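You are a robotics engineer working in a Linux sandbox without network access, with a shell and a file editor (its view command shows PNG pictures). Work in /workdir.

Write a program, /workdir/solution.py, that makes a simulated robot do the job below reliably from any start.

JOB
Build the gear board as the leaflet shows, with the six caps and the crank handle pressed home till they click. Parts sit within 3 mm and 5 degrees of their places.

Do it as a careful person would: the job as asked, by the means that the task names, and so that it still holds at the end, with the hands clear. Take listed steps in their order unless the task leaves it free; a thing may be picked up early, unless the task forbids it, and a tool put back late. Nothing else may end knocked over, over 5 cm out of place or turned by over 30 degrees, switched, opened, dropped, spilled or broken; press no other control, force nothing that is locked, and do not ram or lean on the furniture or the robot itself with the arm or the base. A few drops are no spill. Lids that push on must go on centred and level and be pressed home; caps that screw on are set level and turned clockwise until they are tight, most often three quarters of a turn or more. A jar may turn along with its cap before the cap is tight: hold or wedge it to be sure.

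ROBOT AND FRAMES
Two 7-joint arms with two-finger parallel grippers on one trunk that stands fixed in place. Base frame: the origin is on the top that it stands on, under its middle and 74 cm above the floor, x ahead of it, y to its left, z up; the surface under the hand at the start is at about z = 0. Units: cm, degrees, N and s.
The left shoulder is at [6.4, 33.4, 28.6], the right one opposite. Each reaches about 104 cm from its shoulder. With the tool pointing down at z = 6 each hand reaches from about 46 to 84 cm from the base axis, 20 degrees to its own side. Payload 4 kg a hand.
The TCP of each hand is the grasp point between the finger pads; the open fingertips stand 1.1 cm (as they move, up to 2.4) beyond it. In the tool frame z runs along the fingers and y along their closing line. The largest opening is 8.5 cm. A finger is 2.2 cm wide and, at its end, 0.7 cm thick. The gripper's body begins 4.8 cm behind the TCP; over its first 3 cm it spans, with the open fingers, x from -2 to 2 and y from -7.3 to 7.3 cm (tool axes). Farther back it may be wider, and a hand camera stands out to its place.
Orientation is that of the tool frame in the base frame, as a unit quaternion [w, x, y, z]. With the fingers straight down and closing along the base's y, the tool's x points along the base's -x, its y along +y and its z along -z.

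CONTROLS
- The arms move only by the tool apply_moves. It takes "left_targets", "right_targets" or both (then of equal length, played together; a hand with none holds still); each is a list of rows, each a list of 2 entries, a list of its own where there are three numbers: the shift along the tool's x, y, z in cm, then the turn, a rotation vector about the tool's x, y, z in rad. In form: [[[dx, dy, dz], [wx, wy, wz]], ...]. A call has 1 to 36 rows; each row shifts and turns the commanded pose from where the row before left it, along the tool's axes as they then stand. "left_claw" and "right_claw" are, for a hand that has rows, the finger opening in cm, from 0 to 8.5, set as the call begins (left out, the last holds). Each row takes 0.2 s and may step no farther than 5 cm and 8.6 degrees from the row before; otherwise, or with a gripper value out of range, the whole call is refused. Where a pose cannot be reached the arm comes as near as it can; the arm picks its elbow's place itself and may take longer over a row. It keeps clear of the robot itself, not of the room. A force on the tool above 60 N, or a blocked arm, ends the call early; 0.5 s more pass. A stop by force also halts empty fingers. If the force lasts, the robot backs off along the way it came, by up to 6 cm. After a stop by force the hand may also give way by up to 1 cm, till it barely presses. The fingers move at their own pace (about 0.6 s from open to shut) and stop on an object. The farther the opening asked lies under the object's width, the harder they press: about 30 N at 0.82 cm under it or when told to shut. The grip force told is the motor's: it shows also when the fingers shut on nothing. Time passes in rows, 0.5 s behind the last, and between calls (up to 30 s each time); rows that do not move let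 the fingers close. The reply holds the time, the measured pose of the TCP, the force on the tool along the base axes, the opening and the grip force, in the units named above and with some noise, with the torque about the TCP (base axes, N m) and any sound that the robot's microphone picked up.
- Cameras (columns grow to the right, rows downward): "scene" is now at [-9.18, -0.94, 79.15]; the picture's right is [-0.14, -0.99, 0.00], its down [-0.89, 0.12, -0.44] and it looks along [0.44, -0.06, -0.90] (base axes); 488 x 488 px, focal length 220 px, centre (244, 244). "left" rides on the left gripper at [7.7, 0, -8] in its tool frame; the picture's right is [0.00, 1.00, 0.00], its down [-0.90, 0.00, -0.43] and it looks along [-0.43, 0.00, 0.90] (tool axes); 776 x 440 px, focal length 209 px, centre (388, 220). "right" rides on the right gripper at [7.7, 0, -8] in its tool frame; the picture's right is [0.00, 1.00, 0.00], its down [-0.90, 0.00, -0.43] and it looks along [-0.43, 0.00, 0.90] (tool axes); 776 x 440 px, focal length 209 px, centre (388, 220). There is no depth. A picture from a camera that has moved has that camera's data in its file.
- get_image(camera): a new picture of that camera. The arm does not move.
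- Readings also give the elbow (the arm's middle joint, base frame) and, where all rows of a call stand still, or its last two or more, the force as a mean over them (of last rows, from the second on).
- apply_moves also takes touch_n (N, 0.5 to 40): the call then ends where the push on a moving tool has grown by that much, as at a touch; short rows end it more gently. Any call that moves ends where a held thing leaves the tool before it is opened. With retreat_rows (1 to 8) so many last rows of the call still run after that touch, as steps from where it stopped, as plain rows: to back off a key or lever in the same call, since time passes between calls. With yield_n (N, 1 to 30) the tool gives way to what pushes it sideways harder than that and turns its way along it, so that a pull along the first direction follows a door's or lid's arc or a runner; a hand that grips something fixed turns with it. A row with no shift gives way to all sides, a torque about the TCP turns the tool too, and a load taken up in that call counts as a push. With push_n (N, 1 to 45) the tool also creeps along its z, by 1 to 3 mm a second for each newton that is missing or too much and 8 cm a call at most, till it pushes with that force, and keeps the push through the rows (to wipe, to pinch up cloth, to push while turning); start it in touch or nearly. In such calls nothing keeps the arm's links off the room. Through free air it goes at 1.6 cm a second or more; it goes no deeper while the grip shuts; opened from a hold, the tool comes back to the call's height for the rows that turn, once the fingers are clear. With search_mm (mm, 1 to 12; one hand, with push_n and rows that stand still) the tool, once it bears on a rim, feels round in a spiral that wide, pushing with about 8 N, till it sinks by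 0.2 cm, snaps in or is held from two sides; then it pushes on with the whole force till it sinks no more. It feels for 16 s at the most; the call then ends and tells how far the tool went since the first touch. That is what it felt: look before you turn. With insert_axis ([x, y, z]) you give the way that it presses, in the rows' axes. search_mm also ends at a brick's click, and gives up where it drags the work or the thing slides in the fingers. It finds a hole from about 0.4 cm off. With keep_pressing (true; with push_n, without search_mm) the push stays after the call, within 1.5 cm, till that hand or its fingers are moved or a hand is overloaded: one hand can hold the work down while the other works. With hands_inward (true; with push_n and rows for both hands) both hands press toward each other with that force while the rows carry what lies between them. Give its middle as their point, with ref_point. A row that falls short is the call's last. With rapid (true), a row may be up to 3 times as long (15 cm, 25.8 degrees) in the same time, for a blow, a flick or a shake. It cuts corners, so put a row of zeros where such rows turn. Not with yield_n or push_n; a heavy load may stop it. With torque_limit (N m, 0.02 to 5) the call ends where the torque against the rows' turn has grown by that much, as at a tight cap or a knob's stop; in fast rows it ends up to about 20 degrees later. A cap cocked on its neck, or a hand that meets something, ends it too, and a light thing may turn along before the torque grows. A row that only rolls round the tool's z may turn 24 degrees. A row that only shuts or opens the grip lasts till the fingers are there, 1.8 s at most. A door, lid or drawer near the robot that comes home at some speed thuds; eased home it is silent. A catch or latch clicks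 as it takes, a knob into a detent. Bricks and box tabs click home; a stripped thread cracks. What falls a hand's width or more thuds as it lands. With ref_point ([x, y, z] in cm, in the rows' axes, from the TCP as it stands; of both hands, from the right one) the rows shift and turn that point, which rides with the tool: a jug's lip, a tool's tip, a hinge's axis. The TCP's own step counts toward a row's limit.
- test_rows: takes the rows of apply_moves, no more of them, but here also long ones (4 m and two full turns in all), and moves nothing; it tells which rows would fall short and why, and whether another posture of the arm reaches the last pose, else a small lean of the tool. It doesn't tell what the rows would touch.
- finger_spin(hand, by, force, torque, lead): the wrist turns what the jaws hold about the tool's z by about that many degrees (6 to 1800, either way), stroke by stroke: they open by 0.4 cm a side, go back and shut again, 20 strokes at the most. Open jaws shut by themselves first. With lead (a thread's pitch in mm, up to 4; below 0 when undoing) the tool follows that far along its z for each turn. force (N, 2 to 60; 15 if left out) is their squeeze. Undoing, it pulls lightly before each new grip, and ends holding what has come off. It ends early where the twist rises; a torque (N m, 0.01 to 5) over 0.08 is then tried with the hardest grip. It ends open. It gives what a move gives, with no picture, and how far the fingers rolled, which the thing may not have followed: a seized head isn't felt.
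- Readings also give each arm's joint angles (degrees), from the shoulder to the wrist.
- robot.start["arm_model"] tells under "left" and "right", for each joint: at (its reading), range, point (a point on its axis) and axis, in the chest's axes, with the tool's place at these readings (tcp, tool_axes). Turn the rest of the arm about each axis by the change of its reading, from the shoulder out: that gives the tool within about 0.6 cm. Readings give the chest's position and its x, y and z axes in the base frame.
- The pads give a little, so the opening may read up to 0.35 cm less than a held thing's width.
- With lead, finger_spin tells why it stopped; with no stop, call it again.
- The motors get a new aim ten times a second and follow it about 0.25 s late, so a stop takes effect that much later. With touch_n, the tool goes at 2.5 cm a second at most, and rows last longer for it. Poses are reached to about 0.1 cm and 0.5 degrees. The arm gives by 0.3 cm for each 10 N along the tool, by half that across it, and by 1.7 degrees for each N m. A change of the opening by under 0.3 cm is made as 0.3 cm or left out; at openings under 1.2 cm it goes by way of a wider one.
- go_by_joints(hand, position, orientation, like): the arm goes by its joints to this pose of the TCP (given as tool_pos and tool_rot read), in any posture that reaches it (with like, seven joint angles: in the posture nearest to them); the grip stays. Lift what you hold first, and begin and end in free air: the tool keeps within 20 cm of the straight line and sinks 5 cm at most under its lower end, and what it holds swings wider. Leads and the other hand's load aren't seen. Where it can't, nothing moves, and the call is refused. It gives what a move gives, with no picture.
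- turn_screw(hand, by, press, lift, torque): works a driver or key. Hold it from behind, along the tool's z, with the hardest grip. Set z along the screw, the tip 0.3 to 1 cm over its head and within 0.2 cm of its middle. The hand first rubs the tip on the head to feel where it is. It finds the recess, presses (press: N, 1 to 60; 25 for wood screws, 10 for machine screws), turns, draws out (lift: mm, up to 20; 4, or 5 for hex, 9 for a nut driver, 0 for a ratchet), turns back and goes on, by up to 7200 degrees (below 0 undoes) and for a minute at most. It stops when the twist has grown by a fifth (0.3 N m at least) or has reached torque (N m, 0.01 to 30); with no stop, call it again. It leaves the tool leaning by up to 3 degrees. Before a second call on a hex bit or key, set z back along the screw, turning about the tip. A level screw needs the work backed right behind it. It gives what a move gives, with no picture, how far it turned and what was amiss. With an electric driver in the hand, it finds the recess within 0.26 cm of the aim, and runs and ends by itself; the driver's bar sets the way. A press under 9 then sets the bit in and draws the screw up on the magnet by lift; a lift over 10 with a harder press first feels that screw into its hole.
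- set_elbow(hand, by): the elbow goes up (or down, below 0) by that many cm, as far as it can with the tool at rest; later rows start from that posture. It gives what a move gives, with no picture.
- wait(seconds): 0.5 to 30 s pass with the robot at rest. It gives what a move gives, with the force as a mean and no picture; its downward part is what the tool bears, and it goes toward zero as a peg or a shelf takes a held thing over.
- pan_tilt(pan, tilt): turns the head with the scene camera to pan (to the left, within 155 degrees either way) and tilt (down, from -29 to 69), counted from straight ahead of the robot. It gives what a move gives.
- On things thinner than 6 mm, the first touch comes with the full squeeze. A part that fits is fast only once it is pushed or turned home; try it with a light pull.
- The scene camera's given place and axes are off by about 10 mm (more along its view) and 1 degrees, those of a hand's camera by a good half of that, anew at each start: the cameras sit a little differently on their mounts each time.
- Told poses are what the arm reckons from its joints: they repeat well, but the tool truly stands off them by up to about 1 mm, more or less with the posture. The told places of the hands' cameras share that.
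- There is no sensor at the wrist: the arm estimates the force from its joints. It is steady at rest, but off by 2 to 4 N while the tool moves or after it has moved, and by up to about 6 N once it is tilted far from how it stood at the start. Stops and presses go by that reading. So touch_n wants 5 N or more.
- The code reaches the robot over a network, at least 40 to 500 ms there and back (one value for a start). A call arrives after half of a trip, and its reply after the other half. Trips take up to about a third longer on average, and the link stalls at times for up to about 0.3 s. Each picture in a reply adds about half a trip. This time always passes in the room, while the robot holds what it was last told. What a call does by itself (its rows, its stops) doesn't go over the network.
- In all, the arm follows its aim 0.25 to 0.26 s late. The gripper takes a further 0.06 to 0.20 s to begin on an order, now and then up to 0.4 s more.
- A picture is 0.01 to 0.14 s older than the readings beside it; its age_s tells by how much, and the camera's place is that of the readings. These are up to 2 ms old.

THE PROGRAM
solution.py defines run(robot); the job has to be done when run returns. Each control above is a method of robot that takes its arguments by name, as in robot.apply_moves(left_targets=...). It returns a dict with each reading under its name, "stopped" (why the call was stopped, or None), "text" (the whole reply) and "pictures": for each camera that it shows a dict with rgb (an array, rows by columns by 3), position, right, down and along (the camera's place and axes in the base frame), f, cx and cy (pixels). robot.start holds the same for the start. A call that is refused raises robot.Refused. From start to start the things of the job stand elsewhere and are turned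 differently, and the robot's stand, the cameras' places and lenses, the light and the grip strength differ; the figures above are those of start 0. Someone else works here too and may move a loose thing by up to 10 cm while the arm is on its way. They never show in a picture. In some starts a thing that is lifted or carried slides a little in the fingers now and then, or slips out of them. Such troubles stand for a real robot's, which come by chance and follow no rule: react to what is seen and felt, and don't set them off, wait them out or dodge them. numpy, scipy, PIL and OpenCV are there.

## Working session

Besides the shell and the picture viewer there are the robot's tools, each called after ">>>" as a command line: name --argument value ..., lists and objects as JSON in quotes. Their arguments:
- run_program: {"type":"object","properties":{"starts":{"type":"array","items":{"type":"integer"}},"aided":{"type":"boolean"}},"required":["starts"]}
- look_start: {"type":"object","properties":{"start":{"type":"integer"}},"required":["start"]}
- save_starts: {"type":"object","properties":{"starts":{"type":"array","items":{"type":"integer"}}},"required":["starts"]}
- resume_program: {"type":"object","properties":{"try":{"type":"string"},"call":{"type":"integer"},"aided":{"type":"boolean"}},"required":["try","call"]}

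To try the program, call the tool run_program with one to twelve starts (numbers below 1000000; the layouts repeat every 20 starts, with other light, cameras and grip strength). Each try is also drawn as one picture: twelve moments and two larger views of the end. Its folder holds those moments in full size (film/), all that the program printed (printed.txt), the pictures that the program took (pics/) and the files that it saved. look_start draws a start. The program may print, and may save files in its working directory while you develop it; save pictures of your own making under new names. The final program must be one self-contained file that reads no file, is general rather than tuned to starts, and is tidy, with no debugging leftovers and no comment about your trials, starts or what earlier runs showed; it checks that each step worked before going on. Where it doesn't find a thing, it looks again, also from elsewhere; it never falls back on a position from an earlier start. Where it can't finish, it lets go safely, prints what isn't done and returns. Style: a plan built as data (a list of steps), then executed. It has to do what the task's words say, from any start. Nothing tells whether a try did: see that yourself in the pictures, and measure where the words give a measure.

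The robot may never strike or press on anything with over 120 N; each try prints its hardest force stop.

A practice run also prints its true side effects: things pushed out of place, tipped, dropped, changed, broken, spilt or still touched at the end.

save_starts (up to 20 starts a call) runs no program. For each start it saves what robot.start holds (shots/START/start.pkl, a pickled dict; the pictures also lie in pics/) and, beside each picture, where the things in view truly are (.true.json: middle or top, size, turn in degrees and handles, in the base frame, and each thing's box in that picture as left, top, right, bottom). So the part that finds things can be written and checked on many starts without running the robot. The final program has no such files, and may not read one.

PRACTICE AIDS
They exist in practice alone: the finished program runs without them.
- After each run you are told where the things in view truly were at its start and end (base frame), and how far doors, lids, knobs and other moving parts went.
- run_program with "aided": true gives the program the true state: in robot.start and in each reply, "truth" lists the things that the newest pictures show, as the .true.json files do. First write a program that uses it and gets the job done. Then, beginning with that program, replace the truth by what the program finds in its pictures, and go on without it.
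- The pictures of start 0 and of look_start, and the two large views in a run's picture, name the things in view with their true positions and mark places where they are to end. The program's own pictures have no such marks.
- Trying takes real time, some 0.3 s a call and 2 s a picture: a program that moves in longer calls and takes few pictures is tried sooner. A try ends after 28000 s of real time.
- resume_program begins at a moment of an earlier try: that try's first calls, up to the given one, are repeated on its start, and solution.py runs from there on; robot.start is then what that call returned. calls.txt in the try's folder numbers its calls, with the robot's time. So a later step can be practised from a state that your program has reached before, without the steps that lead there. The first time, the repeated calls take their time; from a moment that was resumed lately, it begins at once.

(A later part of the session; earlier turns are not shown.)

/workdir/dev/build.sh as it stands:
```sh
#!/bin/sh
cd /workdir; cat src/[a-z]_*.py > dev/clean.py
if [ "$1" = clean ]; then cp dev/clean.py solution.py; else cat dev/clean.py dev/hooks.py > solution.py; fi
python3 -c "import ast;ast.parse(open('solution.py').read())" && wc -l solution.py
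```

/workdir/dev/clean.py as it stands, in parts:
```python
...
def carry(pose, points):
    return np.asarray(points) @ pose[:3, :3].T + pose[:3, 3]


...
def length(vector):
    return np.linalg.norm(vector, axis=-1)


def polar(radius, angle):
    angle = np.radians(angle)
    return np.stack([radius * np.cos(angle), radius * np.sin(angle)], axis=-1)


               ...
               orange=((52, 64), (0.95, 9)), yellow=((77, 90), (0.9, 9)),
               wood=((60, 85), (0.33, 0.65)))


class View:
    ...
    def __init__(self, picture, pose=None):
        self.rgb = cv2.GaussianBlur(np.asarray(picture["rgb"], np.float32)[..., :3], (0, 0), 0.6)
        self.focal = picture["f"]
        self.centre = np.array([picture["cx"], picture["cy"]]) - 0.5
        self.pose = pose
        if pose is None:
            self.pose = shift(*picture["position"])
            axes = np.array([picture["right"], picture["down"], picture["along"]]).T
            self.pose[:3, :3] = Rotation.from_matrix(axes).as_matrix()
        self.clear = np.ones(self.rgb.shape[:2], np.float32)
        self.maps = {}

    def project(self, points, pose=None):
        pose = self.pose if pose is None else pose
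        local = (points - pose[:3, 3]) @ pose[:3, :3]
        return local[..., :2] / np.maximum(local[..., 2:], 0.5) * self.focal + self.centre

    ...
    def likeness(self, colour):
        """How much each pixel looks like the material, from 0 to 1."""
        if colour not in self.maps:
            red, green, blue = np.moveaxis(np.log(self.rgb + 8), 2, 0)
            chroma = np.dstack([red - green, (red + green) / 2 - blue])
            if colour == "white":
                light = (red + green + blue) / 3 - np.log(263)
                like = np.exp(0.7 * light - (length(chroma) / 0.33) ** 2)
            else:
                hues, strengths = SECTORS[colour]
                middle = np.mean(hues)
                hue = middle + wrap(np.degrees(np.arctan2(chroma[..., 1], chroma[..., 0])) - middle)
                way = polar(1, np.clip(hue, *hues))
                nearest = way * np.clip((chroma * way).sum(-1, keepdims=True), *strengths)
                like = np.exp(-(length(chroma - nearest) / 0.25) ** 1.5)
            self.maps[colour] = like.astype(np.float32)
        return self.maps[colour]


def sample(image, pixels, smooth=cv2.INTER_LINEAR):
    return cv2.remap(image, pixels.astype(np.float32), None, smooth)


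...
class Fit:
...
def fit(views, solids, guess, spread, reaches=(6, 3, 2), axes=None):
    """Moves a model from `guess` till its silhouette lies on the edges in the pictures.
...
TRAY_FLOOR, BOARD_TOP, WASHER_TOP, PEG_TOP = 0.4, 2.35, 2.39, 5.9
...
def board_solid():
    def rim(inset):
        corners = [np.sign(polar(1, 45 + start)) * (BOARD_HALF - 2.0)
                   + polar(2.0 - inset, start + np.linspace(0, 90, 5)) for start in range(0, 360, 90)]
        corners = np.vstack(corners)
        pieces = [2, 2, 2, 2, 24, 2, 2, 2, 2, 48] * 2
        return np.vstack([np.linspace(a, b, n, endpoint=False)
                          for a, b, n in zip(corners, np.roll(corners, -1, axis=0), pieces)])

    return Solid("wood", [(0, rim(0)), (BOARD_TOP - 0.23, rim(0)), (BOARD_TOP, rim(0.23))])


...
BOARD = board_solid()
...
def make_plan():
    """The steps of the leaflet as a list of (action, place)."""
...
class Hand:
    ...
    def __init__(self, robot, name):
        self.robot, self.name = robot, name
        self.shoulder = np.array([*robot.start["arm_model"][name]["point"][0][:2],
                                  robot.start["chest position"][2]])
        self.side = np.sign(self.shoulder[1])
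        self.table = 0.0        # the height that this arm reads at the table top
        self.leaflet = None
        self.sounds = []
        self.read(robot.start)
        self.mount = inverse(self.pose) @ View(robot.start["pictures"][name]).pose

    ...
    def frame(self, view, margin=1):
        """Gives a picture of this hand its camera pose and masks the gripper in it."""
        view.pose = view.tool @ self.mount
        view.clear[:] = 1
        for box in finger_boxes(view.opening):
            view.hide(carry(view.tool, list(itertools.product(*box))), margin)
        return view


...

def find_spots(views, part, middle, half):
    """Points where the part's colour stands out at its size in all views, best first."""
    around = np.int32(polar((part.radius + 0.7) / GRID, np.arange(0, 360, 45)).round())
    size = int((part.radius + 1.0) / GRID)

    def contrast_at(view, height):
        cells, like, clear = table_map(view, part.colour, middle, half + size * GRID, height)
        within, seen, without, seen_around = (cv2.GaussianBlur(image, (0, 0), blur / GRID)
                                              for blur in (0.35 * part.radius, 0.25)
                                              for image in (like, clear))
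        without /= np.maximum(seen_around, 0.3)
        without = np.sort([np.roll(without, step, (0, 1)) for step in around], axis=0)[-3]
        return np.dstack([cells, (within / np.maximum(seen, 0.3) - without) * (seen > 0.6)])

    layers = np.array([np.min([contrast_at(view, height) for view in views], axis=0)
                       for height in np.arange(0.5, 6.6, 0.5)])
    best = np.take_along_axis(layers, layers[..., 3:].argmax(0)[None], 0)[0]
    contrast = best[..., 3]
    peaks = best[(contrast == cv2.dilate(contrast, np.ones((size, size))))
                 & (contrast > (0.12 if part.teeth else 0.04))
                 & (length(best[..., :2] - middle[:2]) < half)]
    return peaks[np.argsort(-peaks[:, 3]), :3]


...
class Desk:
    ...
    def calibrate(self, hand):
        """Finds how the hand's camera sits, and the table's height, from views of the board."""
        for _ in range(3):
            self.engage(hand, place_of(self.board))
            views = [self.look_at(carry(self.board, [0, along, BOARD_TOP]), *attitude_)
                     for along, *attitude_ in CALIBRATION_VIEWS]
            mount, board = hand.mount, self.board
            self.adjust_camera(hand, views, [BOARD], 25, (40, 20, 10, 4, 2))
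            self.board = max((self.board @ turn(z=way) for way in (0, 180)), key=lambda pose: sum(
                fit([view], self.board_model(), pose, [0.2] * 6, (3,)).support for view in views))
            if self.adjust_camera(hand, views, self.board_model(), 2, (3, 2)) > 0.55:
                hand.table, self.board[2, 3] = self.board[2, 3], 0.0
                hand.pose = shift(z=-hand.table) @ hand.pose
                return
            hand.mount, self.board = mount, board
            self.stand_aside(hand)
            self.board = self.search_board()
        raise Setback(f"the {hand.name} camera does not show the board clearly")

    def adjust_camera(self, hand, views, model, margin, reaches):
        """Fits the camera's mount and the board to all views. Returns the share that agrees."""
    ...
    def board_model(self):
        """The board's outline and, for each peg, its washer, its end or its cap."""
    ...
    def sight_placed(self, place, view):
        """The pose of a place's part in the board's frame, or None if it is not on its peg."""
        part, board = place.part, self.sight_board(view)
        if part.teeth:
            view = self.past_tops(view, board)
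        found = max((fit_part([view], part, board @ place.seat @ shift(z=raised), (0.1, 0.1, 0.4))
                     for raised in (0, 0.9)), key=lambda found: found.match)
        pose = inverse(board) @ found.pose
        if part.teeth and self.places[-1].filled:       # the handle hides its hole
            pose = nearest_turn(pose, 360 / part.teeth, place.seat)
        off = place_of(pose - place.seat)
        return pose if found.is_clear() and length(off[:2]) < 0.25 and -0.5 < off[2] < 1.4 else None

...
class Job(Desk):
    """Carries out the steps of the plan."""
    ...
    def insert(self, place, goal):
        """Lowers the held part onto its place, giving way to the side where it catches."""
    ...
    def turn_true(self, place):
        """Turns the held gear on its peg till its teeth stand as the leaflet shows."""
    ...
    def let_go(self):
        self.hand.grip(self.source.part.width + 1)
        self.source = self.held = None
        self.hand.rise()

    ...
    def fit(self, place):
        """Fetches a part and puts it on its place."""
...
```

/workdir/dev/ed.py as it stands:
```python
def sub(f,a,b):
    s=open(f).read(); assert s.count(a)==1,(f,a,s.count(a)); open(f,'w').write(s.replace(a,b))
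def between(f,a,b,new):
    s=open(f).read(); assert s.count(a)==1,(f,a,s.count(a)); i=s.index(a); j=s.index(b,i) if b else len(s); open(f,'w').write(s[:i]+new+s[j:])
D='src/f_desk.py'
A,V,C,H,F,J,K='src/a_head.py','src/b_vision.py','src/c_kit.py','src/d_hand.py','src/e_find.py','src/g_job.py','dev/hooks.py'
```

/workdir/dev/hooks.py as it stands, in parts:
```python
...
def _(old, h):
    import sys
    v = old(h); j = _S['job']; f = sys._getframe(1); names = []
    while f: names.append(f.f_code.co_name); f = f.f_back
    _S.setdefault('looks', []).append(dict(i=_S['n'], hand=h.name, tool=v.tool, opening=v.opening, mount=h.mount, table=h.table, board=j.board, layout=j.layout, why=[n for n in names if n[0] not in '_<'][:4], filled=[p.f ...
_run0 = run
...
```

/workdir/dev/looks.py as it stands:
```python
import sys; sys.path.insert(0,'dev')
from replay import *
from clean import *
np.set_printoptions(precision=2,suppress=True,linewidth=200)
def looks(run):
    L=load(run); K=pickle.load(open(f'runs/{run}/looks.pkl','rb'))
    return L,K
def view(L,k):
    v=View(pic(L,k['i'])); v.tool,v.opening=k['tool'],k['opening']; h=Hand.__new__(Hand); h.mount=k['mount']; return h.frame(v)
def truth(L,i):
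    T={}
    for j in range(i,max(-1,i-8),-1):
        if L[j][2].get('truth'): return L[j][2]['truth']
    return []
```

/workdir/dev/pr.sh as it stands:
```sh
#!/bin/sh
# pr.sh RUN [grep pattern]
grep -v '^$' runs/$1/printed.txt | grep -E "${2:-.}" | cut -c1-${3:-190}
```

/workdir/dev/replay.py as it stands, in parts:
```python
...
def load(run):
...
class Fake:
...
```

View /workdir/dev/a.png

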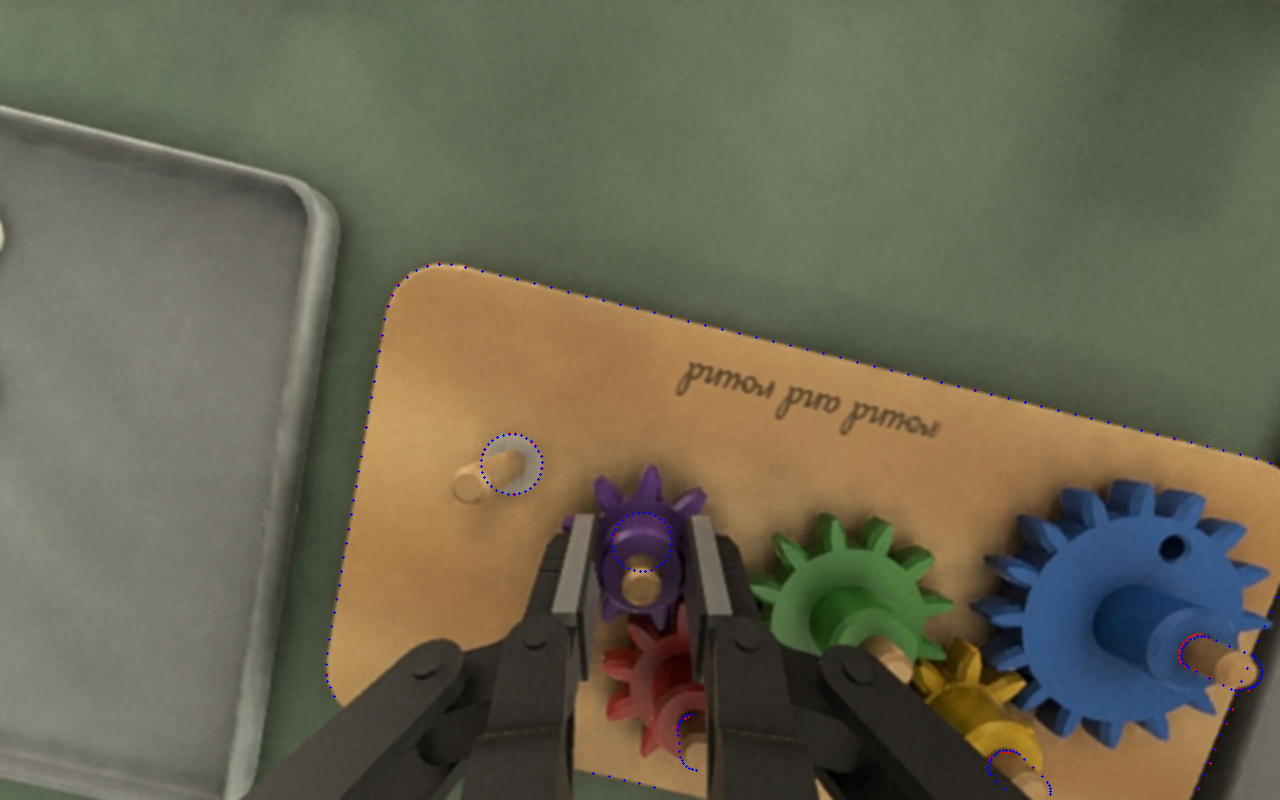

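```bash
cd /workdir && cat > dev/t11.py <<'E'
from looks import *
def chroma(rgb):
    r,g,b=np.moveaxis(np.log(rgb+8),-1,0); return np.stack([r-g,(r+g)/2-b],-1)
def hs(c): return f"{np.degrees(np.arctan2(c[1],c[0]))%360:4.0f}/{length(c):.2f}"
for run in sys.argv[1:]:
    L,K=looks(run)
    for hand in ('left','right'):
        ks=[k for k in K if k['hand']==hand and 'calibrate' in k['why']]; k1=[k for k in K if k['hand']==hand and 'calibrate' not in k['why']]
        if not k1: continue
        G=[];B=[];M=[];br=[]
        for k in ks:
            k=dict(k,mount=k1[0]['mount']); v=view(L,k); c=chroma(v.rgb); b=k1[0]['board']
            G.append(np.median(c[400:,340:436].reshape(-1,2),0))
            P=carry(b,[(x,y,2.35) for x in (-7,7) for y in np.arange(-14,15)]); px=v.project(P)[None]; ok=sample(v.clear,px)[0]>.9; B.append(sample(c,px)[0][ok]); br.append(sample(v.rgb,px)[0][ok])
            P=carry(b,[(x,y,0) for x in (-12,12) for y in np.arange(-14,15)]); px=v.project(P)[None]; ok=sample(v.clear,px)[0]>.9; M.append(sample(c,px)[0][ok])
        B=np.vstack(B);M=np.vstack(M);g=np.median(G,0)
        print(run[4:],hand[0],'grip',g,np.std(G,0),'board',hs(np.median(B,0)),np.percentile(length(B),[5,95]),'bal',hs(np.median(B,0)-g),np.percentile(length(B-g),[5,95]),'mat',hs(np.median(M,0)),hs(np.median(M,0)-g),np.median(np.vstack(br),0))
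E
python3 dev/t11.py 012_start0 012_start1 013_start2 013_start4 013_start5 013_start6
```

```text
start0 l grip [-0.06 -0.02] [0.03 0.05] board   68/0.37 [0.29 0.48] bal   62/0.41 [0.34 0.52] mat  177/0.17  163/0.11 [211.27 181.24 134.27]
start0 r grip [-0.03 -0.04] [0.02 0.02] board   65/0.36 [0.28 0.47] bal   63/0.41 [0.32 0.51] mat  180/0.16  164/0.14 [216.42 183.4  139.45]
start1 l grip [-0.02  0.03] [0.02 0.06] board   67/0.40 [0.31 0.5 ] bal   64/0.38 [0.29 0.49] mat  167/0.15  176/0.14 [218.46 184.9  136.63]
start1 r grip [-0.03  0.01] [0.05 0.02] board   68/0.39 [0.32 0.49] bal   63/0.39 [0.32 0.49] mat  169/0.16  173/0.14 [224.52 187.97 139.42]
start2 l grip [0.03 0.07] [0.03 0.06] board   66/0.50 [0.41 0.57] bal   66/0.42 [0.33 0.49] mat  135/0.15  166/0.15 [208.38 167.27 114.02]
start2 r grip [0.04 0.11] [0.02 0.03] board   66/0.48 [0.38 0.56] bal   64/0.36 [0.26 0.44] mat  141/0.15  189/0.15 [186.1  150.32 105.26]
start4 l grip [0.03 0.14] [0.05 0.04] board   69/0.52 [0.46 0.6 ] bal   65/0.38 [0.32 0.46] mat  132/0.19  182/0.16 [192.83 157.59 103.69]
start4 r grip [-0.01  0.06] [0.02 0.03] board   71/0.43 [0.38 0.52] bal   67/0.38 [0.32 0.47] mat  163/0.19  181/0.17 [188.04 161.72 113.12]
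start5 l grip [0.05 0.1 ] [0.02 0.06] board   66/0.47 [0.29 0.59] bal   67/0.36 [0.18 0.47] mat  135/0.16  177/0.16 [211.69 169.51 117.07]
start5 r grip [0.08 0.16] [0.01 0.03] board   66/0.46 [0.06 0.58] bal   68/0.28 [0.11 0.4 ] mat  132/0.14  197/0.18 [253.96 207.63 146.99]
start6 l grip [0.04 0.13] [0.03 0.05] board   68/0.56 [0.51 0.63] bal   66/0.42 [0.38 0.49] mat  125/0.19  171/0.15 [178.04 142.6   92.19]
start6 r grip [0.06 0.17] [0.01 0.02] board   67/0.59 [0.55 0.66] bal   66/0.41 [0.37 0.49] mat  114/0.20  174/0.15 [168.57 131.35  82.77]
```

```bash
cd /workdir && cat > dev/t12.py <<'E'
from looks import *
import clean as S
for run in sys.argv[1:]:
    L,K=looks(run); job=Job(Fake(L,0),make_plan()); o=[]; cast={}
    for hand in job.hands:
        if hasattr(S,'colour_cast'):
            k1=[k for k in K if k['hand']==hand.name and 'calibrate' not in k['why']]
            if k1: cast[hand.name]=colour_cast([view(L,dict(k,mount=k1[0]['mount'])) for k in K if k['hand']==hand.name and 'calibrate' in k['why']],k1[0]['board'])
    for k in K:
        if not({'check','sight_seat','aim','turn_true'}&set(k['why'][:2])): continue
        v=view(L,k); job.board=k['board']
        if cast: v.cast=cast[k['hand']]
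        for p,f in zip(job.places,k['filled']): p.pose=p.seat if f else None
        f=fit([v],job.board_model(),job.board,[1,1,.08,.15,.15,1],(5,3,2)); o.append((f.match,f.support,length((f.pose-job.board)[:2,3])))
    o=np.array(o); print(run,len(o),'match',np.percentile(o[:,0],[0,10,50]),'support',np.percentile(o[:,1],[0,10,50]),'d',np.percentile(o[:,2],[50,90,100]),cast)
E
R="012_start0 012_start1 013_start2 013_start4 013_start5 013_start6"; python3 dev/t12.py $R
python3 - <<'E'
import sys; sys.path.insert(0,'dev')
from ed import *
sub(V,"wood=((60, 85), (0.33, 0.65)))\n","""wood=((60, 85), (0.33, 0.7)))
BOARD_CHROMA = polar(0.45, 67)


def chroma_of(rgb):
    red, green, blue = np.moveaxis(np.log(rgb + 8), -1, 0)
    return np.stack([red - green, (red + green) / 2 - blue], axis=-1)
""")
sub(V,'''            red, green, blue = np.moveaxis(np.log(self.rgb + 8), 2, 0)
            chroma = np.dstack([red - green, (red + green) / 2 - blue])
            if colour == "white":
                light = (red + green + blue) / 3 - np.log(263)
''','''            unclipped = np.clip((255 - self.rgb.min(2, keepdims=True)) / 30, 0, 1)
            chroma = chroma_of(self.rgb) - self.cast * unclipped
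            if colour == "white":
                light = np.log((self.rgb + 8) / 263).mean(2)
''')
sub(V,"        self.maps = {}\n","        self.cast = np.zeros(2)     # of the light and the camera, in log-chroma\n        self.maps = {}\n")
sub(F,'def find_spots(','''def colour_cast(views, board):
    """By how much the board's colour in these pictures differs from its own."""
    points = carry(board, list(itertools.product(range(-5, 6), range(-12, 13), [BOARD_TOP])))
    colours = np.vstack([sample(view.rgb, pixels)[sample(view.clear, pixels) > 0.99]
                         for view in views for pixels in [view.project(points)[None]]])
    colours = colours[colours[:, 0] < 250]
    return np.median(chroma_of(colours), axis=0) - BOARD_CHROMA if len(colours) > 50 else np.zeros(2)


def find_spots(''')
sub(H,"        self.leaflet = None\n","        self.cast = np.zeros(2)\n        self.leaflet = None\n")
sub(H,'''"""Gives a picture of this hand its camera pose and masks the gripper in it."""
        view.pose = view.tool @ self.mount
''','''"""Gives a picture of this hand its camera's data and masks the gripper in it."""
        view.pose, view.cast = view.tool @ self.mount, self.cast
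''')
sub(D,"            mount, board = hand.mount, self.board\n            self.adjust_camera(hand, views, [BOARD], 25","            mount, board = hand.mount, self.board\n            hand.cast = colour_cast(views, board)\n            self.adjust_camera(hand, views, [BOARD], 25")
sub(C,"(BOARD_TOP, rim(0.23))])","(BOARD_TOP, rim(0.23))],\n                 any_edge=0.08)")
sub('dev/looks.py',"h.mount=k['mount'];","h.mount=k['mount']; h.cast=k.get('cast',np.zeros(2));")
sub(K,"mount=h.mount,","mount=h.mount, cast=h.cast,")
E
dev/build.sh;  python3 dev/t12.py $R
```

```text
012_start0 87 match [0.64 0.73 0.86] support [ 71.  122.8 232. ] d [0.03 0.07 0.17] {}
012_start1 79 match [0.61 0.74 0.9 ] support [ 77.  133.6 214. ] d [0.03 0.05 0.08] {}
013_start2 46 match [0.55 0.75 0.81] support [ 62.  146.5 295.5] d [0.04 0.06 0.16] {}
013_start4 51 match [0.58 0.72 0.83] support [ 60. 118. 204.] d [0.03 0.05 0.06] {}
013_start5 50 match [0.56 0.71 0.82] support [ 69.  134.6 215. ] d [0.03 0.06 0.08] {}
013_start6 32 match [0.32 0.39 0.59] support [ 86.  101.2 178. ] d [0.04 0.07 0.09] {}
1490 solution.py
012_start0 87 match [0.64 0.74 0.86] support [ 71.  124.6 230. ] d [0.03 0.07 0.17] {'left': array([-0.03, -0.06]), 'right': array([-0.02, -0.07])}
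012_start1 79 match [0.61 0.73 0.9 ] support [ 77.  133.6 214. ] d [0.03 0.05 0.08] {'left': array([-0.01, -0.04]), 'right': array([-0.02, -0.03])}
013_start2 46 match [0.62 0.77 0.83] support [ 76. 158. 302.] d [0.04 0.06 0.16] {'left': array([0.03, 0.06]), 'right': array([0.03, 0.05])}
013_start4 51 match [0.65 0.72 0.83] support [ 60. 133. 204.] d [0.03 0.05 0.06] {'left': array([0.02, 0.09]), 'right': array([-0.03,  0.01])}
013_start5 50 match [0.61 0.73 0.82] support [ 79.  136.5 222.5] d [0.03 0.06 0.08] {'left': array([0.03, 0.04]), 'right': array([0.05, 0.06])}
013_start6 32 match [0.65 0.68 0.81] support [150.  179.  255.5] d [0.03 0.07 0.09] {'left': array([0.05, 0.11]), 'right': array([0.07, 0.14])}
```

```bash
cd /workdir && python3 - <<'E'
import sys; sys.path.insert(0,'dev')
from ed import *
sub(J,'''                if part.teeth:
                    self.turn_true(place)
                self.let_go()
''','''                try:
                    if part.teeth:
                        self.turn_true(place)
                finally:
                    self.let_go()
''')
E
dev/build.sh; cat > dev/sum.sh <<'E'
#!/bin/sh
for d in runs/$1_start*; do r=$(basename $d); echo "== $r $(grep -c 'insert' $d/printed.txt) inserts, $(grep -c TOOK $d/printed.txt) takes"; dev/pr.sh $r '^[a-zA-Z]|UNTW|examine|!.*(reach|leant|block)' ${2:-150} | head -${3:-14}; done
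E
chmod +x dev/sum.sh
```

```text
1492 solution.py
```

>>> run_program --starts '[6,7,8,9,11,12,13,14]' --aided true

```text
start 6: the program ran to its end; ended at 903 s after 427 calls; force stops 0; side effects: none; picture: runs/014_start6/film.png
truly, at the start (base frame, cm): gear board middle [30.0, -9.9, 3.0], turned -90.0 degrees; blue gear middle [36.7, 15.2, 1.7], turned -85.0 degrees; yellow gear middle [36.3, 26.4, 1.7], turned -48.0 degrees; green gear middle [39.5, -34.4, 1.7], turned -16.0 degrees; red gear middle [24.8, 13.2, 1.7], turned 26.0 degrees; purple gear middle [26.6, -34.2, 1.7], turned 58.0 degrees; orange gear middle [24.4, 24.8, 1.7], turned 100.0 degrees; peg cap middle [24.3, -41.9, 1.2], turned -135.0 degrees; peg cap middle [24.3, -47.7, 1.2], turned -135.0 degrees; peg cap middle [29.9, -41.9, 1.2], turned -135.0 degrees; peg cap middle [29.9, -47.7, 1.2], turned -135.0 degrees; peg cap middle [35.5, -41.9, 1.2], turned -135.0 degrees; peg cap middle [35.5, -47.7, 1.2], turned -135.0 degrees; crank handle middle [41.0, -47.4, 3.3], turned -135.0 degrees; leaflet middle [57.0, -9.9, 13.3], turned -90.0 degrees; grey cap tray middle [32.5, -40.4, 0.8], turned -90.0 degrees
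truly, at the end (base frame, cm): gear board middle [30.0, -9.9, 3.0], turned -90.0 degrees; blue gear middle [27.8, 0.0, 3.7], turned 170.0 degrees; yellow gear middle [32.4, -4.2, 3.7], turned -131.0 degrees; green gear middle [29.9, -8.7, 3.7], turned 22.0 degrees; red gear middle [33.4, -13.0, 3.7], turned 20.0 degrees; purple gear middle [29.3, -15.7, 3.7], turned 24.0 degrees; orange gear middle [27.6, -20.5, 3.7], turned 142.0 degrees; peg cap middle [29.9, -8.7, 5.9], turned -73.0 degrees; peg cap middle [27.7, -20.5, 5.9], turned -63.0 degrees; peg cap middle [27.8, -0.1, 5.9], turned -63.0 degrees; peg cap middle [33.4, -13.1, 5.9], turned -75.0 degrees; peg cap middle [32.3, -4.2, 5.9], turned -75.0 degrees; peg cap middle [29.3, -15.6, 5.9], turned -75.0 degrees; crank handle middle [25.2, 0.4, 5.2], turned -171.0 degrees; grey cap tray middle [32.5, -40.4, 0.8], turned -90.0 degrees; grey gear tray middle [30.3, 19.7, 0.7], turned -85.0 degrees

start 7: the program ran to its end; ended at 765 s after 383 calls; force stops 0; side effects: none; picture: runs/014_start7/film.png
truly, at the start (base frame, cm): gear board middle [30.0, -9.9, 3.0], turned -90.0 degrees; blue gear middle [38.7, 16.8, 1.7], turned -90.0 degrees; yellow gear middle [39.2, 28.0, 1.7], turned -53.0 degrees; green gear middle [39.5, -34.4, 1.7], turned -16.0 degrees; red gear middle [26.6, 15.9, 1.7], turned 21.0 degrees; purple gear middle [26.6, -34.2, 1.7], turned 58.0 degrees; orange gear middle [27.2, 27.4, 1.7], turned 95.0 degrees; peg cap middle [24.3, -41.9, 1.2], turned -135.0 degrees; peg cap middle [24.3, -47.7, 1.2], turned -135.0 degrees; peg cap middle [29.9, -41.9, 1.2], turned -135.0 degrees; peg cap middle [29.9, -47.7, 1.2], turned -135.0 degrees; peg cap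 middle [35.5, -41.9, 1.2], turned -135.0 degrees; peg cap middle [35.5, -47.7, 1.2], turned -135.0 degrees; crank handle middle [41.0, -47.4, 3.3], turned -135.0 degrees; leaflet middle [57.0, -9.9, 13.3], turned -90.0 degrees; grey cap tray middle [32.5, -40.4, 0.8], turned -90.0 degrees
truly, at the end (base frame, cm): gear board middle [29.9, -9.9, 3.0], turned -90.0 degrees; blue gear middle [27.8, -0.1, 3.7], turned 170.0 degrees; yellow gear middle [32.2, -4.2, 3.7], turned -130.0 degrees; green gear middle [29.9, -8.6, 3.7], turned 23.0 degrees; red gear middle [33.3, -13.1, 3.7], turned 127.0 degrees; purple gear middle [29.3, -15.7, 3.7], turned 24.0 degrees; orange gear middle [27.6, -20.4, 3.7], turned 111.0 degrees; peg cap middle [29.9, -8.7, 5.9], turned -76.0 degrees; peg cap middle [29.2, -15.7, 5.9], turned -63.0 degrees; peg cap middle [27.7, -0.1, 5.9], turned -63.0 degrees; peg cap middle [33.3, -13.1, 5.9], turned -75.0 degrees; peg cap middle [32.3, -4.2, 5.9], turned -76.0 degrees; peg cap middle [27.7, -20.5, 5.9], turned -75.0 degrees; crank handle middle [25.2, 0.3, 5.2], turned -155.0 degrees; grey cap tray middle [32.5, -40.4, 0.8], turned -90.0 degrees; grey gear tray middle [32.7, 21.8, 0.7], turned -90.0 degrees

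start 8: the program ran to its end; ended at 859 s after 425 calls; force stops 0; side effects: none; picture: runs/014_start8/film.png
truly, at the start (base frame, cm): gear board middle [30.0, -17.0, 3.0], turned -90.0 degrees; blue gear middle [37.9, 9.7, 1.7], turned -89.0 degrees; yellow gear middle [38.2, 20.9, 1.7], turned -52.0 degrees; green gear middle [39.5, -41.5, 1.7], turned -16.0 degrees; red gear middle [25.9, 8.5, 1.7], turned 22.0 degrees; purple gear middle [26.6, -41.3, 1.7], turned 58.0 degrees; orange gear middle [26.2, 20.1, 1.7], turned 96.0 degrees; peg cap middle [24.3, -49.0, 1.2], turned -135.0 degrees; peg cap middle [24.3, -54.8, 1.2], turned -135.0 degrees; peg cap middle [29.9, -49.0, 1.2], turned -135.0 degrees; peg cap middle [29.9, -54.8, 1.2], turned -135.0 degrees; peg cap middle [35.5, -49.0, 1.2], turned -135.0 degrees; peg cap middle [35.5, -54.8, 1.2], turned -135.0 degrees; crank handle middle [41.0, -54.5, 3.3], turned -135.0 degrees; leaflet middle [57.0, -17.0, 13.3], turned -90.0 degrees; grey gear tray middle [31.8, 14.6, 0.7], turned -89.0 degrees
truly, at the end (base frame, cm): gear board middle [29.9, -16.9, 3.0], turned -90.0 degrees; blue gear middle [27.8, -7.1, 3.7], turned 167.0 degrees; yellow gear middle [32.3, -11.3, 3.7], turned -130.0 degrees; green gear middle [29.8, -15.7, 3.7], turned 24.0 degrees; red gear middle [33.3, -20.1, 3.7], turned -161.0 degrees; purple gear middle [29.2, -22.6, 3.7], turned 68.0 degrees; orange gear middle [27.6, -27.6, 3.7], turned -153.0 degrees; peg cap middle [32.3, -11.2, 5.9], turned -51.0 degrees; peg cap middle [29.2, -22.7, 5.9], turned -58.0 degrees; peg cap middle [27.7, -7.1, 5.9], turned -75.0 degrees; peg cap middle [33.3, -20.1, 5.9], turned -75.0 degrees;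 peg cap middle [29.9, -15.7, 5.9], turned -88.0 degrees; peg cap middle [27.7, -27.6, 5.9], turned -88.0 degrees; crank handle middle [25.2, -6.6, 5.2], turned -170.0 degrees; grey cap tray middle [32.5, -47.5, 0.8], turned -90.0 degrees; grey gear tray middle [31.8, 14.6, 0.7], turned -89.0 degrees

start 9: the program ran to its end; ended at 804 s after 389 calls; force stops 0; side effects: none; picture: runs/014_start9/film.png
truly, at the start (base frame, cm): gear board middle [30.0, 11.3, 3.0], turned -90.0 degrees; blue gear middle [38.5, 36.9, 1.7], turned -90.0 degrees; yellow gear middle [39.0, 48.1, 1.7], turned -53.0 degrees; green gear middle [39.5, -13.2, 1.7], turned -16.0 degrees; red gear middle [26.5, 35.9, 1.7], turned 21.0 degrees; purple gear middle [26.6, -13.0, 1.7], turned 58.0 degrees; orange gear middle [27.0, 47.4, 1.7], turned 95.0 degrees; peg cap middle [24.3, -20.7, 1.2], turned -135.0 degrees; peg cap middle [24.3, -26.5, 1.2], turned -135.0 degrees; peg cap middle [29.9, -20.7, 1.2], turned -135.0 degrees; peg cap middle [29.9, -26.5, 1.2], turned -135.0 degrees; peg cap middle [35.5, -20.7, 1.2], turned -135.0 degrees; peg cap middle [35.5, -26.5, 1.2], turned -135.0 degrees; crank handle middle [41.0, -26.2, 3.3], turned -135.0 degrees; leaflet middle [57.4, 11.2, 13.3], turned -89.0 degrees; grey cap tray middle [32.5, -19.2, 0.8], turned -90.0 degrees
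truly, at the end (base frame, cm): gear board middle [29.9, 11.3, 3.0], turned -90.0 degrees; blue gear middle [27.7, 21.1, 3.7], turned 170.0 degrees; yellow gear middle [32.3, 17.0, 3.7], turned -130.0 degrees; green gear middle [29.8, 12.5, 3.7], turned -6.0 degrees; red gear middle [33.4, 8.2, 3.7], turned -54.0 degrees; purple gear middle [29.3, 5.6, 3.7], turned 66.0 degrees; orange gear middle [27.7, 0.7, 3.7], turned 77.0 degrees; peg cap middle [32.2, 17.1, 5.9], turned -147.0 degrees; peg cap middle [27.7, 0.7, 5.9], turned -159.0 degrees; peg cap middle [27.7, 21.1, 5.9], turned -147.0 degrees; peg cap middle [33.3, 8.1, 5.9], turned 176.0 degrees; peg cap middle [29.9, 12.5, 5.9], turned -158.0 degrees; peg cap middle [29.2, 5.6, 5.9], turned 93.0 degrees; crank handle middle [25.1, 21.5, 5.2], turned 131.0 degrees; grey gear tray middle [32.5, 41.9, 0.7], turned -90.0 degrees

start 11: the program ran to its end; ended at 920 s after 417 calls; force stops 0; side effects: none; picture: runs/014_start11/film.png
truly, at the start (base frame, cm): gear board middle [30.0, 11.3, 3.0], turned -90.0 degrees; blue gear middle [38.1, 37.5, 1.7], turned -88.0 degrees; yellow gear middle [38.1, 48.7, 1.7], turned -51.0 degrees; green gear middle [39.5, -13.2, 1.7], turned -16.0 degrees; red gear middle [26.1, 36.0, 1.7], turned 23.0 degrees; purple gear middle [26.6, -13.0, 1.7], turned 58.0 degrees; orange gear middle [26.2, 47.6, 1.7], turned 97.0 degrees; peg cap middle [24.3, -20.7, 1.2], turned -135.0 degrees; peg cap middle [24.3, -26.5, 1.2], turned -135.0 degrees; peg cap middle [29.9, -20.7, 1.2], turned -135.0 degrees; peg cap middle [29.9, -26.5, 1.2], turned -135.0 degrees; peg cap middle [35.5, -20.7, 1.2], turned -135.0 degrees; peg cap middle [35.5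, -26.5, 1.2], turned -135.0 degrees; crank handle middle [41.0, -26.2, 3.3], turned -135.0 degrees; leaflet middle [57.0, 11.3, 13.3], turned -90.0 degrees; grey gear tray middle [31.9, 42.2, 0.7], turned -88.0 degrees
truly, at the end (base frame, cm): gear board middle [29.8, 11.3, 3.0], turned -90.0 degrees; blue gear middle [27.6, 21.1, 3.7], turned 169.0 degrees; yellow gear middle [32.1, 17.1, 3.7], turned -128.0 degrees; green gear middle [29.7, 12.5, 3.7], turned -6.0 degrees; red gear middle [33.2, 8.2, 3.7], turned -55.0 degrees; purple gear middle [29.1, 5.6, 3.7], turned 67.0 degrees; orange gear middle [27.6, 0.7, 3.7], turned 77.0 degrees; peg cap middle [32.1, 17.0, 5.9], turned -123.0 degrees; peg cap middle [29.1, 5.5, 5.9], turned 178.0 degrees; peg cap middle [27.6, 21.1, 5.9], turned -112.0 degrees; peg cap middle [33.2, 8.1, 5.9], turned 177.0 degrees; peg cap middle [29.8, 12.5, 5.9], turned -158.0 degrees; peg cap middle [27.6, 0.7, 5.9], turned -87.0 degrees; crank handle middle [25.0, 21.5, 5.2], turned 168.0 degrees; grey gear tray middle [31.9, 42.2, 0.7], turned -88.0 degrees; grey cap tray middle [32.5, -19.2, 0.8], turned -90.0 degrees

start 12: the program ran to its end; ended at 734 s after 379 calls; force stops 0; side effects: none; picture: runs/014_start12/film.png
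truly, at the start (base frame, cm): gear board middle [30.0, 11.3, 3.0], turned -90.0 degrees; blue gear middle [37.8, 39.1, 1.7], turned -80.0 degrees; yellow gear middle [36.3, 50.2, 1.7], turned -43.0 degrees; green gear middle [39.5, -13.2, 1.7], turned -16.0 degrees; red gear middle [26.1, 36.0, 1.7], turned 31.0 degrees; purple gear middle [26.6, -13.0, 1.7], turned 58.0 degrees; orange gear middle [24.6, 47.4, 1.7], turned 105.0 degrees; peg cap middle [24.3, -20.7, 1.2], turned -135.0 degrees; peg cap middle [24.3, -26.5, 1.2], turned -135.0 degrees; peg cap middle [29.9, -20.7, 1.2], turned -135.0 degrees; peg cap middle [29.9, -26.5, 1.2], turned -135.0 degrees; peg cap middle [35.5, -20.7, 1.2], turned -135.0 degrees; peg cap middle [35.5, -26.5, 1.2], turned -135.0 degrees; crank handle middle [41.0, -26.2, 3.3], turned -135.0 degrees; grey cap tray middle [32.5, -19.2, 0.8], turned -90.0 degrees; leaflet middle [57.0, 11.3, 13.3], turned -90.0 degrees
truly, at the end (base frame, cm): gear board middle [30.0, 11.3, 3.0], turned -90.0 degrees; blue gear middle [27.8, 21.1, 3.7], turned 171.0 degrees; yellow gear middle [32.3, 17.1, 3.7], turned -175.0 degrees; green gear middle [29.9, 12.5, 3.7], turned -6.0 degrees; red gear middle [33.3, 8.1, 3.7], turned -16.0 degrees; purple gear middle [29.2, 5.6, 3.7], turned 67.0 degrees; orange gear middle [27.6, 0.7, 3.7], turned 76.0 degrees; peg cap middle [32.3, 17.0, 5.9], turned -147.0 degrees; peg cap middle [27.7, 0.7, 5.9], turned -159.0 degrees; peg cap middle [27.8, 21.1, 5.9], turned -147.0 degrees; peg cap middle [33.4, 8.1, 5.9], turned 177.0 degrees; peg cap middle [29.9, 12.5, 5.9], turned -159.0 degrees; peg cap middle [29.2, 5.5, 5.9], turned 92.0 degrees; crank handle middle [25.2, 21.5, 5.2], turned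 130.0 degrees; grey gear tray middle [31.0, 42.9, 0.7], turned -80.0 degrees

start 13: the program ran to its end; ended at 887 s after 443 calls; force stops 0; side effects: none; picture: runs/014_start13/film.png
truly, at the start (base frame, cm): gear board middle [26.4, -20.5, 3.0], turned -90.0 degrees; blue gear middle [34.8, 5.1, 1.7], turned -88.0 degrees; yellow gear middle [34.9, 16.4, 1.7], turned -51.0 degrees; green gear middle [36.0, -45.0, 1.7], turned -16.0 degrees; red gear middle [22.8, 3.7, 1.7], turned 23.0 degrees; purple gear middle [23.0, -44.8, 1.7], turned 58.0 degrees; orange gear middle [22.9, 15.3, 1.7], turned 97.0 degrees; peg cap middle [26.4, -52.5, 1.2], turned -135.0 degrees; peg cap middle [26.4, -58.3, 1.2], turned -135.0 degrees; peg cap middle [32.0, -52.5, 1.2], turned -135.0 degrees; peg cap middle [32.0, -58.3, 1.2], turned -135.0 degrees; crank handle middle [37.5, -58.0, 3.3], turned -135.0 degrees; grey gear tray middle [28.6, 9.9, 0.7], turned -88.0 degrees; leaflet middle [53.5, -20.5, 13.3], turned -90.0 degrees; grey cap tray middle [29.0, -51.0, 0.8], turned -90.0 degrees
truly, at the end (base frame, cm): gear board middle [26.4, -20.5, 3.0], turned -90.0 degrees; blue gear middle [24.3, -10.7, 3.7], turned 171.0 degrees; yellow gear middle [28.8, -14.8, 3.7], turned -87.0 degrees; green gear middle [26.4, -19.3, 3.7], turned 24.0 degrees; red gear middle [29.8, -23.7, 3.7], turned 163.0 degrees; purple gear middle [25.7, -26.3, 3.7], turned 107.0 degrees; orange gear middle [24.1, -31.1, 3.7], turned 175.0 degrees; peg cap middle [24.1, -31.1, 5.9], turned -63.0 degrees; peg cap middle [29.8, -23.7, 5.9], turned -63.0 degrees; peg cap middle [25.7, -26.3, 5.9], turned -75.0 degrees; grey cap tray middle [29.0, -51.0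, 0.8], turned -90.0 degrees; grey gear tray middle [28.6, 9.9, 0.7], turned -88.0 degrees
truly, parts that move: swing speed dial turns from 0 (shut) to 120 (open) degrees: 0 at the start, 0 to 0 on the way, 0 at the end

start 14: the program ran to its end; ended at 878 s after 405 calls; force stops 0; side effects: none; picture: runs/014_start14/film.png
truly, at the start (base frame, cm): gear board middle [30.0, -9.9, 3.0], turned -90.0 degrees; blue gear middle [36.8, 17.6, 1.7], turned -84.0 degrees; yellow gear middle [36.2, 28.8, 1.7], turned -47.0 degrees; green gear middle [39.5, -34.4, 1.7], turned -16.0 degrees; red gear middle [25.0, 15.4, 1.7], turned 27.0 degrees; purple gear middle [26.6, -34.2, 1.7], turned 58.0 degrees; orange gear middle [24.3, 27.0, 1.7], turned 101.0 degrees; peg cap middle [24.3, -41.9, 1.2], turned -135.0 degrees; peg cap middle [24.3, -47.7, 1.2], turned -135.0 degrees; peg cap middle [29.9, -41.9, 1.2], turned -135.0 degrees; peg cap middle [29.9, -47.7, 1.2], turned -135.0 degrees; peg cap middle [35.5, -41.9, 1.2], turned -135.0 degrees; peg cap middle [35.5, -47.7, 1.2], turned -135.0 degrees; crank handle middle [41.0, -47.4, 3.3], turned -135.0 degrees; leaflet middle [57.4, -8.0, 13.3], turned -90.0 degrees; grey cap tray middle [32.5, -40.4, 0.8], turned -90.0 degrees
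truly, at the end (base frame, cm): gear board middle [30.0, -9.9, 3.0], turned -90.0 degrees; blue gear middle [27.8, -0.1, 3.7], turned 169.0 degrees; yellow gear middle [32.2, -4.2, 3.7], turned -131.0 degrees; green gear middle [29.9, -8.6, 3.7], turned 24.0 degrees; red gear middle [33.3, -13.1, 3.7], turned -17.0 degrees; purple gear middle [29.4, -15.6, 3.7], turned 26.0 degrees; orange gear middle [27.7, -20.5, 3.7], turned 110.0 degrees; peg cap middle [32.3, -4.2, 5.9], turned -75.0 degrees; peg cap middle [27.7, -20.5, 5.9], turned -64.0 degrees; peg cap middle [27.7, -0.1, 5.9], turned -63.0 degrees; peg cap middle [33.4, -13.1, 5.9], turned -75.0 degrees; peg cap middle [29.9, -8.7, 5.9], turned -86.0 degrees; peg cap middle [29.2, -15.7, 5.9], turned -74.0 degrees; crank handle middle [25.2, 0.4, 5.2], turned -169.0 degrees; grey cap tray middle [32.5, -40.4, 0.8], turned -90.0 degrees; grey gear tray middle [30.4, 22.0, 0.7], turned -84.0 degrees
```

```bash
cd /workdir && cp -r src /tmp/src_014; dev/sum.sh 014 170
```

```text
== 014_start11 13 inserts, 13 takes
fit cap of the blue gear: the cap is no longer where it was
fit crank handle: the crank handle is no longer where it was
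The gear board is built.
== 014_start12 13 inserts, 13 takes
The gear board is built.
== 014_start13 13 inserts, 16 takes
fit blue gear: stopped in row 6 (right hand): the held thing left the tool; the commanded pose is now the measured one
fit blue gear: stopped in row 6 (right hand): the held thing left the tool; the commanded pose is now the measured one
fit green gear: stopped in row 4 (right hand): the held thing left the tool; the commanded pose is now the measured one
The gear board is built.
== 014_start14 13 inserts, 13 takes
fit red gear: the red gear is no longer where it was
The gear board is built.
== 014_start6 14 inserts, 13 takes
The gear board is built.
== 014_start7 13 inserts, 13 takes
The gear board is built.
== 014_start8 13 inserts, 14 takes
fit blue gear: stopped in row 5 (left hand): the held thing left the tool; the commanded pose is now the measured one
fit red gear: the red gear is no longer where it was
The gear board is built.
== 014_start9 13 inserts, 13 takes
fit green gear: the green gear is no longer where it was
The gear board is built.
```

```bash
cd /workdir && cat > dev/ev.py <<'E'
import sys,glob,pickle,numpy as np
np.set_printoptions(precision=1,suppress=True,linewidth=200)
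for d in sorted(glob.glob(f'runs/{sys.argv[1]}_start*')):
    L=pickle.load(open(d+'/log.pkl','rb')); first={};last={};at={}; fmax=0
    for i,(n,kw,r) in enumerate(L):
        for t in r.get('truth') or []:
            if any(w in t['name'] for w in ('leaflet','tray','board')): first.setdefault(t['name'],t); last[t['name']]=t; at[t['name']]=i
        for h in ('left','right'):
            if r.get(h+'_ft_force') is not None: fmax=max(fmax,np.linalg.norm(r[h+'_ft_force']))
    print(d[5:],{n.split()[-2 if 'tray' in n else -1]:(round(float(np.linalg.norm(np.subtract(first[n]['centre'],last[n]['centre']))),1),at[n]) for n in first},'F',round(fmax),len(L))
    for i,(n,kw,r) in enumerate(L):
        if 'left the tool' in (r.get('stopped') or ''):
            h='left' if 'left_targets' in kw else 'right'; print('   slip',i,L[i-1][2].get(h+'_tool_pos'),r[h+'_tool_pos'],len(kw[h+'_targets']),r.get('heard'))
E
python3 dev/ev.py 014; python3 dev/ev.py 013; dev/pr.sh 014_start11 'survey|TOOK c|^fit' 220 | tail -14; dev/pr.sh 014_start13 'survey|TOOK (bl|gr)|^fit' 300 | cut -c1-40,200-300 | head -14
```

```text
014_start11 {'board': (0.2, 417), 'leaflet': (0.0, 416), 'gear': (0.0, 417), 'cap': (0.0, 417)} F 11 418
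014_start12 {'board': (0.0, 379), 'cap': (0.0, 374), 'leaflet': (0.0, 378), 'gear': (0.0, 379)} F 6 380
014_start13 {'board': (0.0, 443), 'gear': (0.0, 443), 'leaflet': (0.0, 442), 'cap': (0.0, 443)} F 6 444
   slip 49 [34.83, 5.2, 4.05] [34.81, 5.24, 11.36] 6 None
   slip 68 [34.96, 5.42, 4.18] [35.0, 5.37, 11.48] 6 None
   slip 128 [36.12, -44.99, 4.32] [36.12, -44.94, 9.72] 6 None
014_start14 {'board': (0.0, 405), 'leaflet': (0.0, 404), 'cap': (0.0, 405), 'gear': (0.0, 405)} F 8 406
014_start6 {'board': (0.0, 427), 'leaflet': (0.0, 426), 'cap': (0.0, 427), 'gear': (0.0, 427)} F 7 428
014_start7 {'board': (0.1, 383), 'leaflet': (0.0, 382), 'cap': (0.0, 383), 'gear': (0.0, 383)} F 7 384
014_start8 {'board': (0.1, 425), 'leaflet': (0.0, 424), 'gear': (0.0, 425), 'cap': (0.0, 425)} F 6 426
   slip 49 [37.79, 9.89, 4.36] [37.75, 9.87, 11.2] 6 None
014_start9 {'board': (0.1, 389), 'leaflet': (0.0, 388), 'cap': (0.0, 384), 'gear': (0.0, 389)} F 6 390
013_start2 {'board': (0.0, 383), 'leaflet': (0.0, 382), 'cap': (0.0, 378), 'gear': (0.0, 383)} F 6 384
013_start4 {'board': (0.0, 401), 'leaflet': (0.0, 400), 'cap': (0.0, 401), 'gear': (0.0, 401)} F 5 402
013_start5 {'board': (0.0, 426), 'leaflet': (0.0, 425), 'cap': (0.0, 426), 'gear': (0.0, 426)} F 7 427
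   slip 68 [34.81, 25.96, 11.51] [31.58, 6.64, 11.52] 21 None
013_start6 {'board': (0.1, 321), 'leaflet': (0.0, 303), 'cap': (0.0, 321), 'gear': (0.0, 321)} F 6 322
[37 100] survey [ 30.95 -19.68] ['gre 39,-13,0.4,0', 'pur 26,-13,0.4,0', 'cap 24,-21,0.4,0', 'cap 35,-27,0.4,0', 'cap 30,-21,0.4,0', 'cap 24,-26,0.4,0', 'cap 35,-21,0.4,0', 'cap 30,-27,0.4,0', 'cra 42,-27,-0.6,0']
[42 110] survey [31.   42.32] ['gre 39,-13,0.4,0', 'pur 26,-13,0.4,0', 'cap 24,-21,0.4,0', 'cap 35,-27,0.4,0', 'cap 30,-21,0.4,0', 'cap 24,-26,0.4,0', 'cap 35,-21,0.4,0', 'cap 30,-27,0.4,0', 'cra 42,-27,-0.6,0', 'blu 38,
fit cap of the blue gear: the cap is no longer where it was
[188 425] survey [ 30.12 -20.71] ['cap 24,-21,0.4,0', 'cap 35,-27,0.4,0', 'cap 24,-26,0.4,0', 'cap 35,-21,0.4,0', 'cap 30,-27,0.4,0', 'cra 42,-27,-0.6,0', 'cap 33,-13,0.4,0']
[196 451] TOOK cap left 0.6 [ 33. -13.  48.  15.] -> [28. 21. 41. 15.] 2.15 err [-0.01 -0.02  0.  ] 0.0 tilt 0
[222 504] TOOK cap left 0.6 [ 25. -21.  71.  15.] -> [32. 17. 44. 15.] 2.21 err [ 0.03 -0.04  0.  ] 0.0 tilt 0
[247 555] TOOK cap left 0.5 [ 36. -21.  97.  15.] -> [30. 13. 53. 15.] 2.15 err [ 0.03 -0.04  0.  ] 0.0 tilt 0
[274 612] TOOK cap left 0.6 [ 30. -26. 115.  15.] -> [33.  8. 42. 15.] 2.21 err [ 0.04 -0.04  0.  ] 0.0 tilt 0
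[300 666] TOOK cap left 0.7 [ 25. -26. 108.  15.] -> [29.  6. 38. 15.] 2.15 err [-0.08  0.07  0.  ] 0.0 tilt 0
[327 726] TOOK cap right 0.7 [ 36. -26.  35.  15.] -> [28.  1. 39. 15.] 2.21 err [0.04 0.01 0.  ] 0.0 tilt 0
fit crank handle: the crank handle is no longer where it was
[360 795] survey [ 47.28 -20.23] ['cra 41,-26,0.6,0']
[367 812] TOOK crank handle right 1.0 [ 41. -26.  37.  15.] -> [ 25.  21. 280.  15.] 1.75 err [ 0.03 -0.01 -0.05] 0.0 tilt 0
[35 79] survey [ 27.41 -51.5 ] ['gre 36,,-58,0.6,0']
[41 96] survey [27.51 10.5 ] ['gre 36,-458,0.6,0', 'blu 35,5,0.4,0', 'yel 35,16,0.4,0', 'red 23,4,0.4,0', 'ora 23,15,0.4,0']
[48 116] TOOK blue gear right 0.9 [35.  
fit blue gear: stopped in row 6 (right h
[60 132] survey [34.81  5.22] ['gre 36,--58,0.6,0', 'yel 35,16,0.4,0', 'red 23,4,0.4,0', 'ora 23,15,0.4,0', 'blu 35,5,0.4,0']
[67 150] TOOK blue gear right 0.9 [35.  
fit blue gear: stopped in row 6 (right h
[78 167] survey [35.    5.37] ['gre 36,--58,0.6,0', 'yel 35,16,0.4,0', 'red 23,4,0.4,0', 'ora 23,15,0.4,0', 'blu 35,5,0.4,0']
[85 181] TOOK blue gear right 0.9 [ 35. 
[127 274] TOOK green gear right 0.2 [ 36
fit green gear: stopped in row 4 (right 
[139 292] survey [ 36.12 -44.93] ['pur 223,4,0.4,0', 'ora 23,15,0.4,0', 'gre 36,-45,0.4,0']
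[146 306] TOOK green gear right 0.2 [ 36
```

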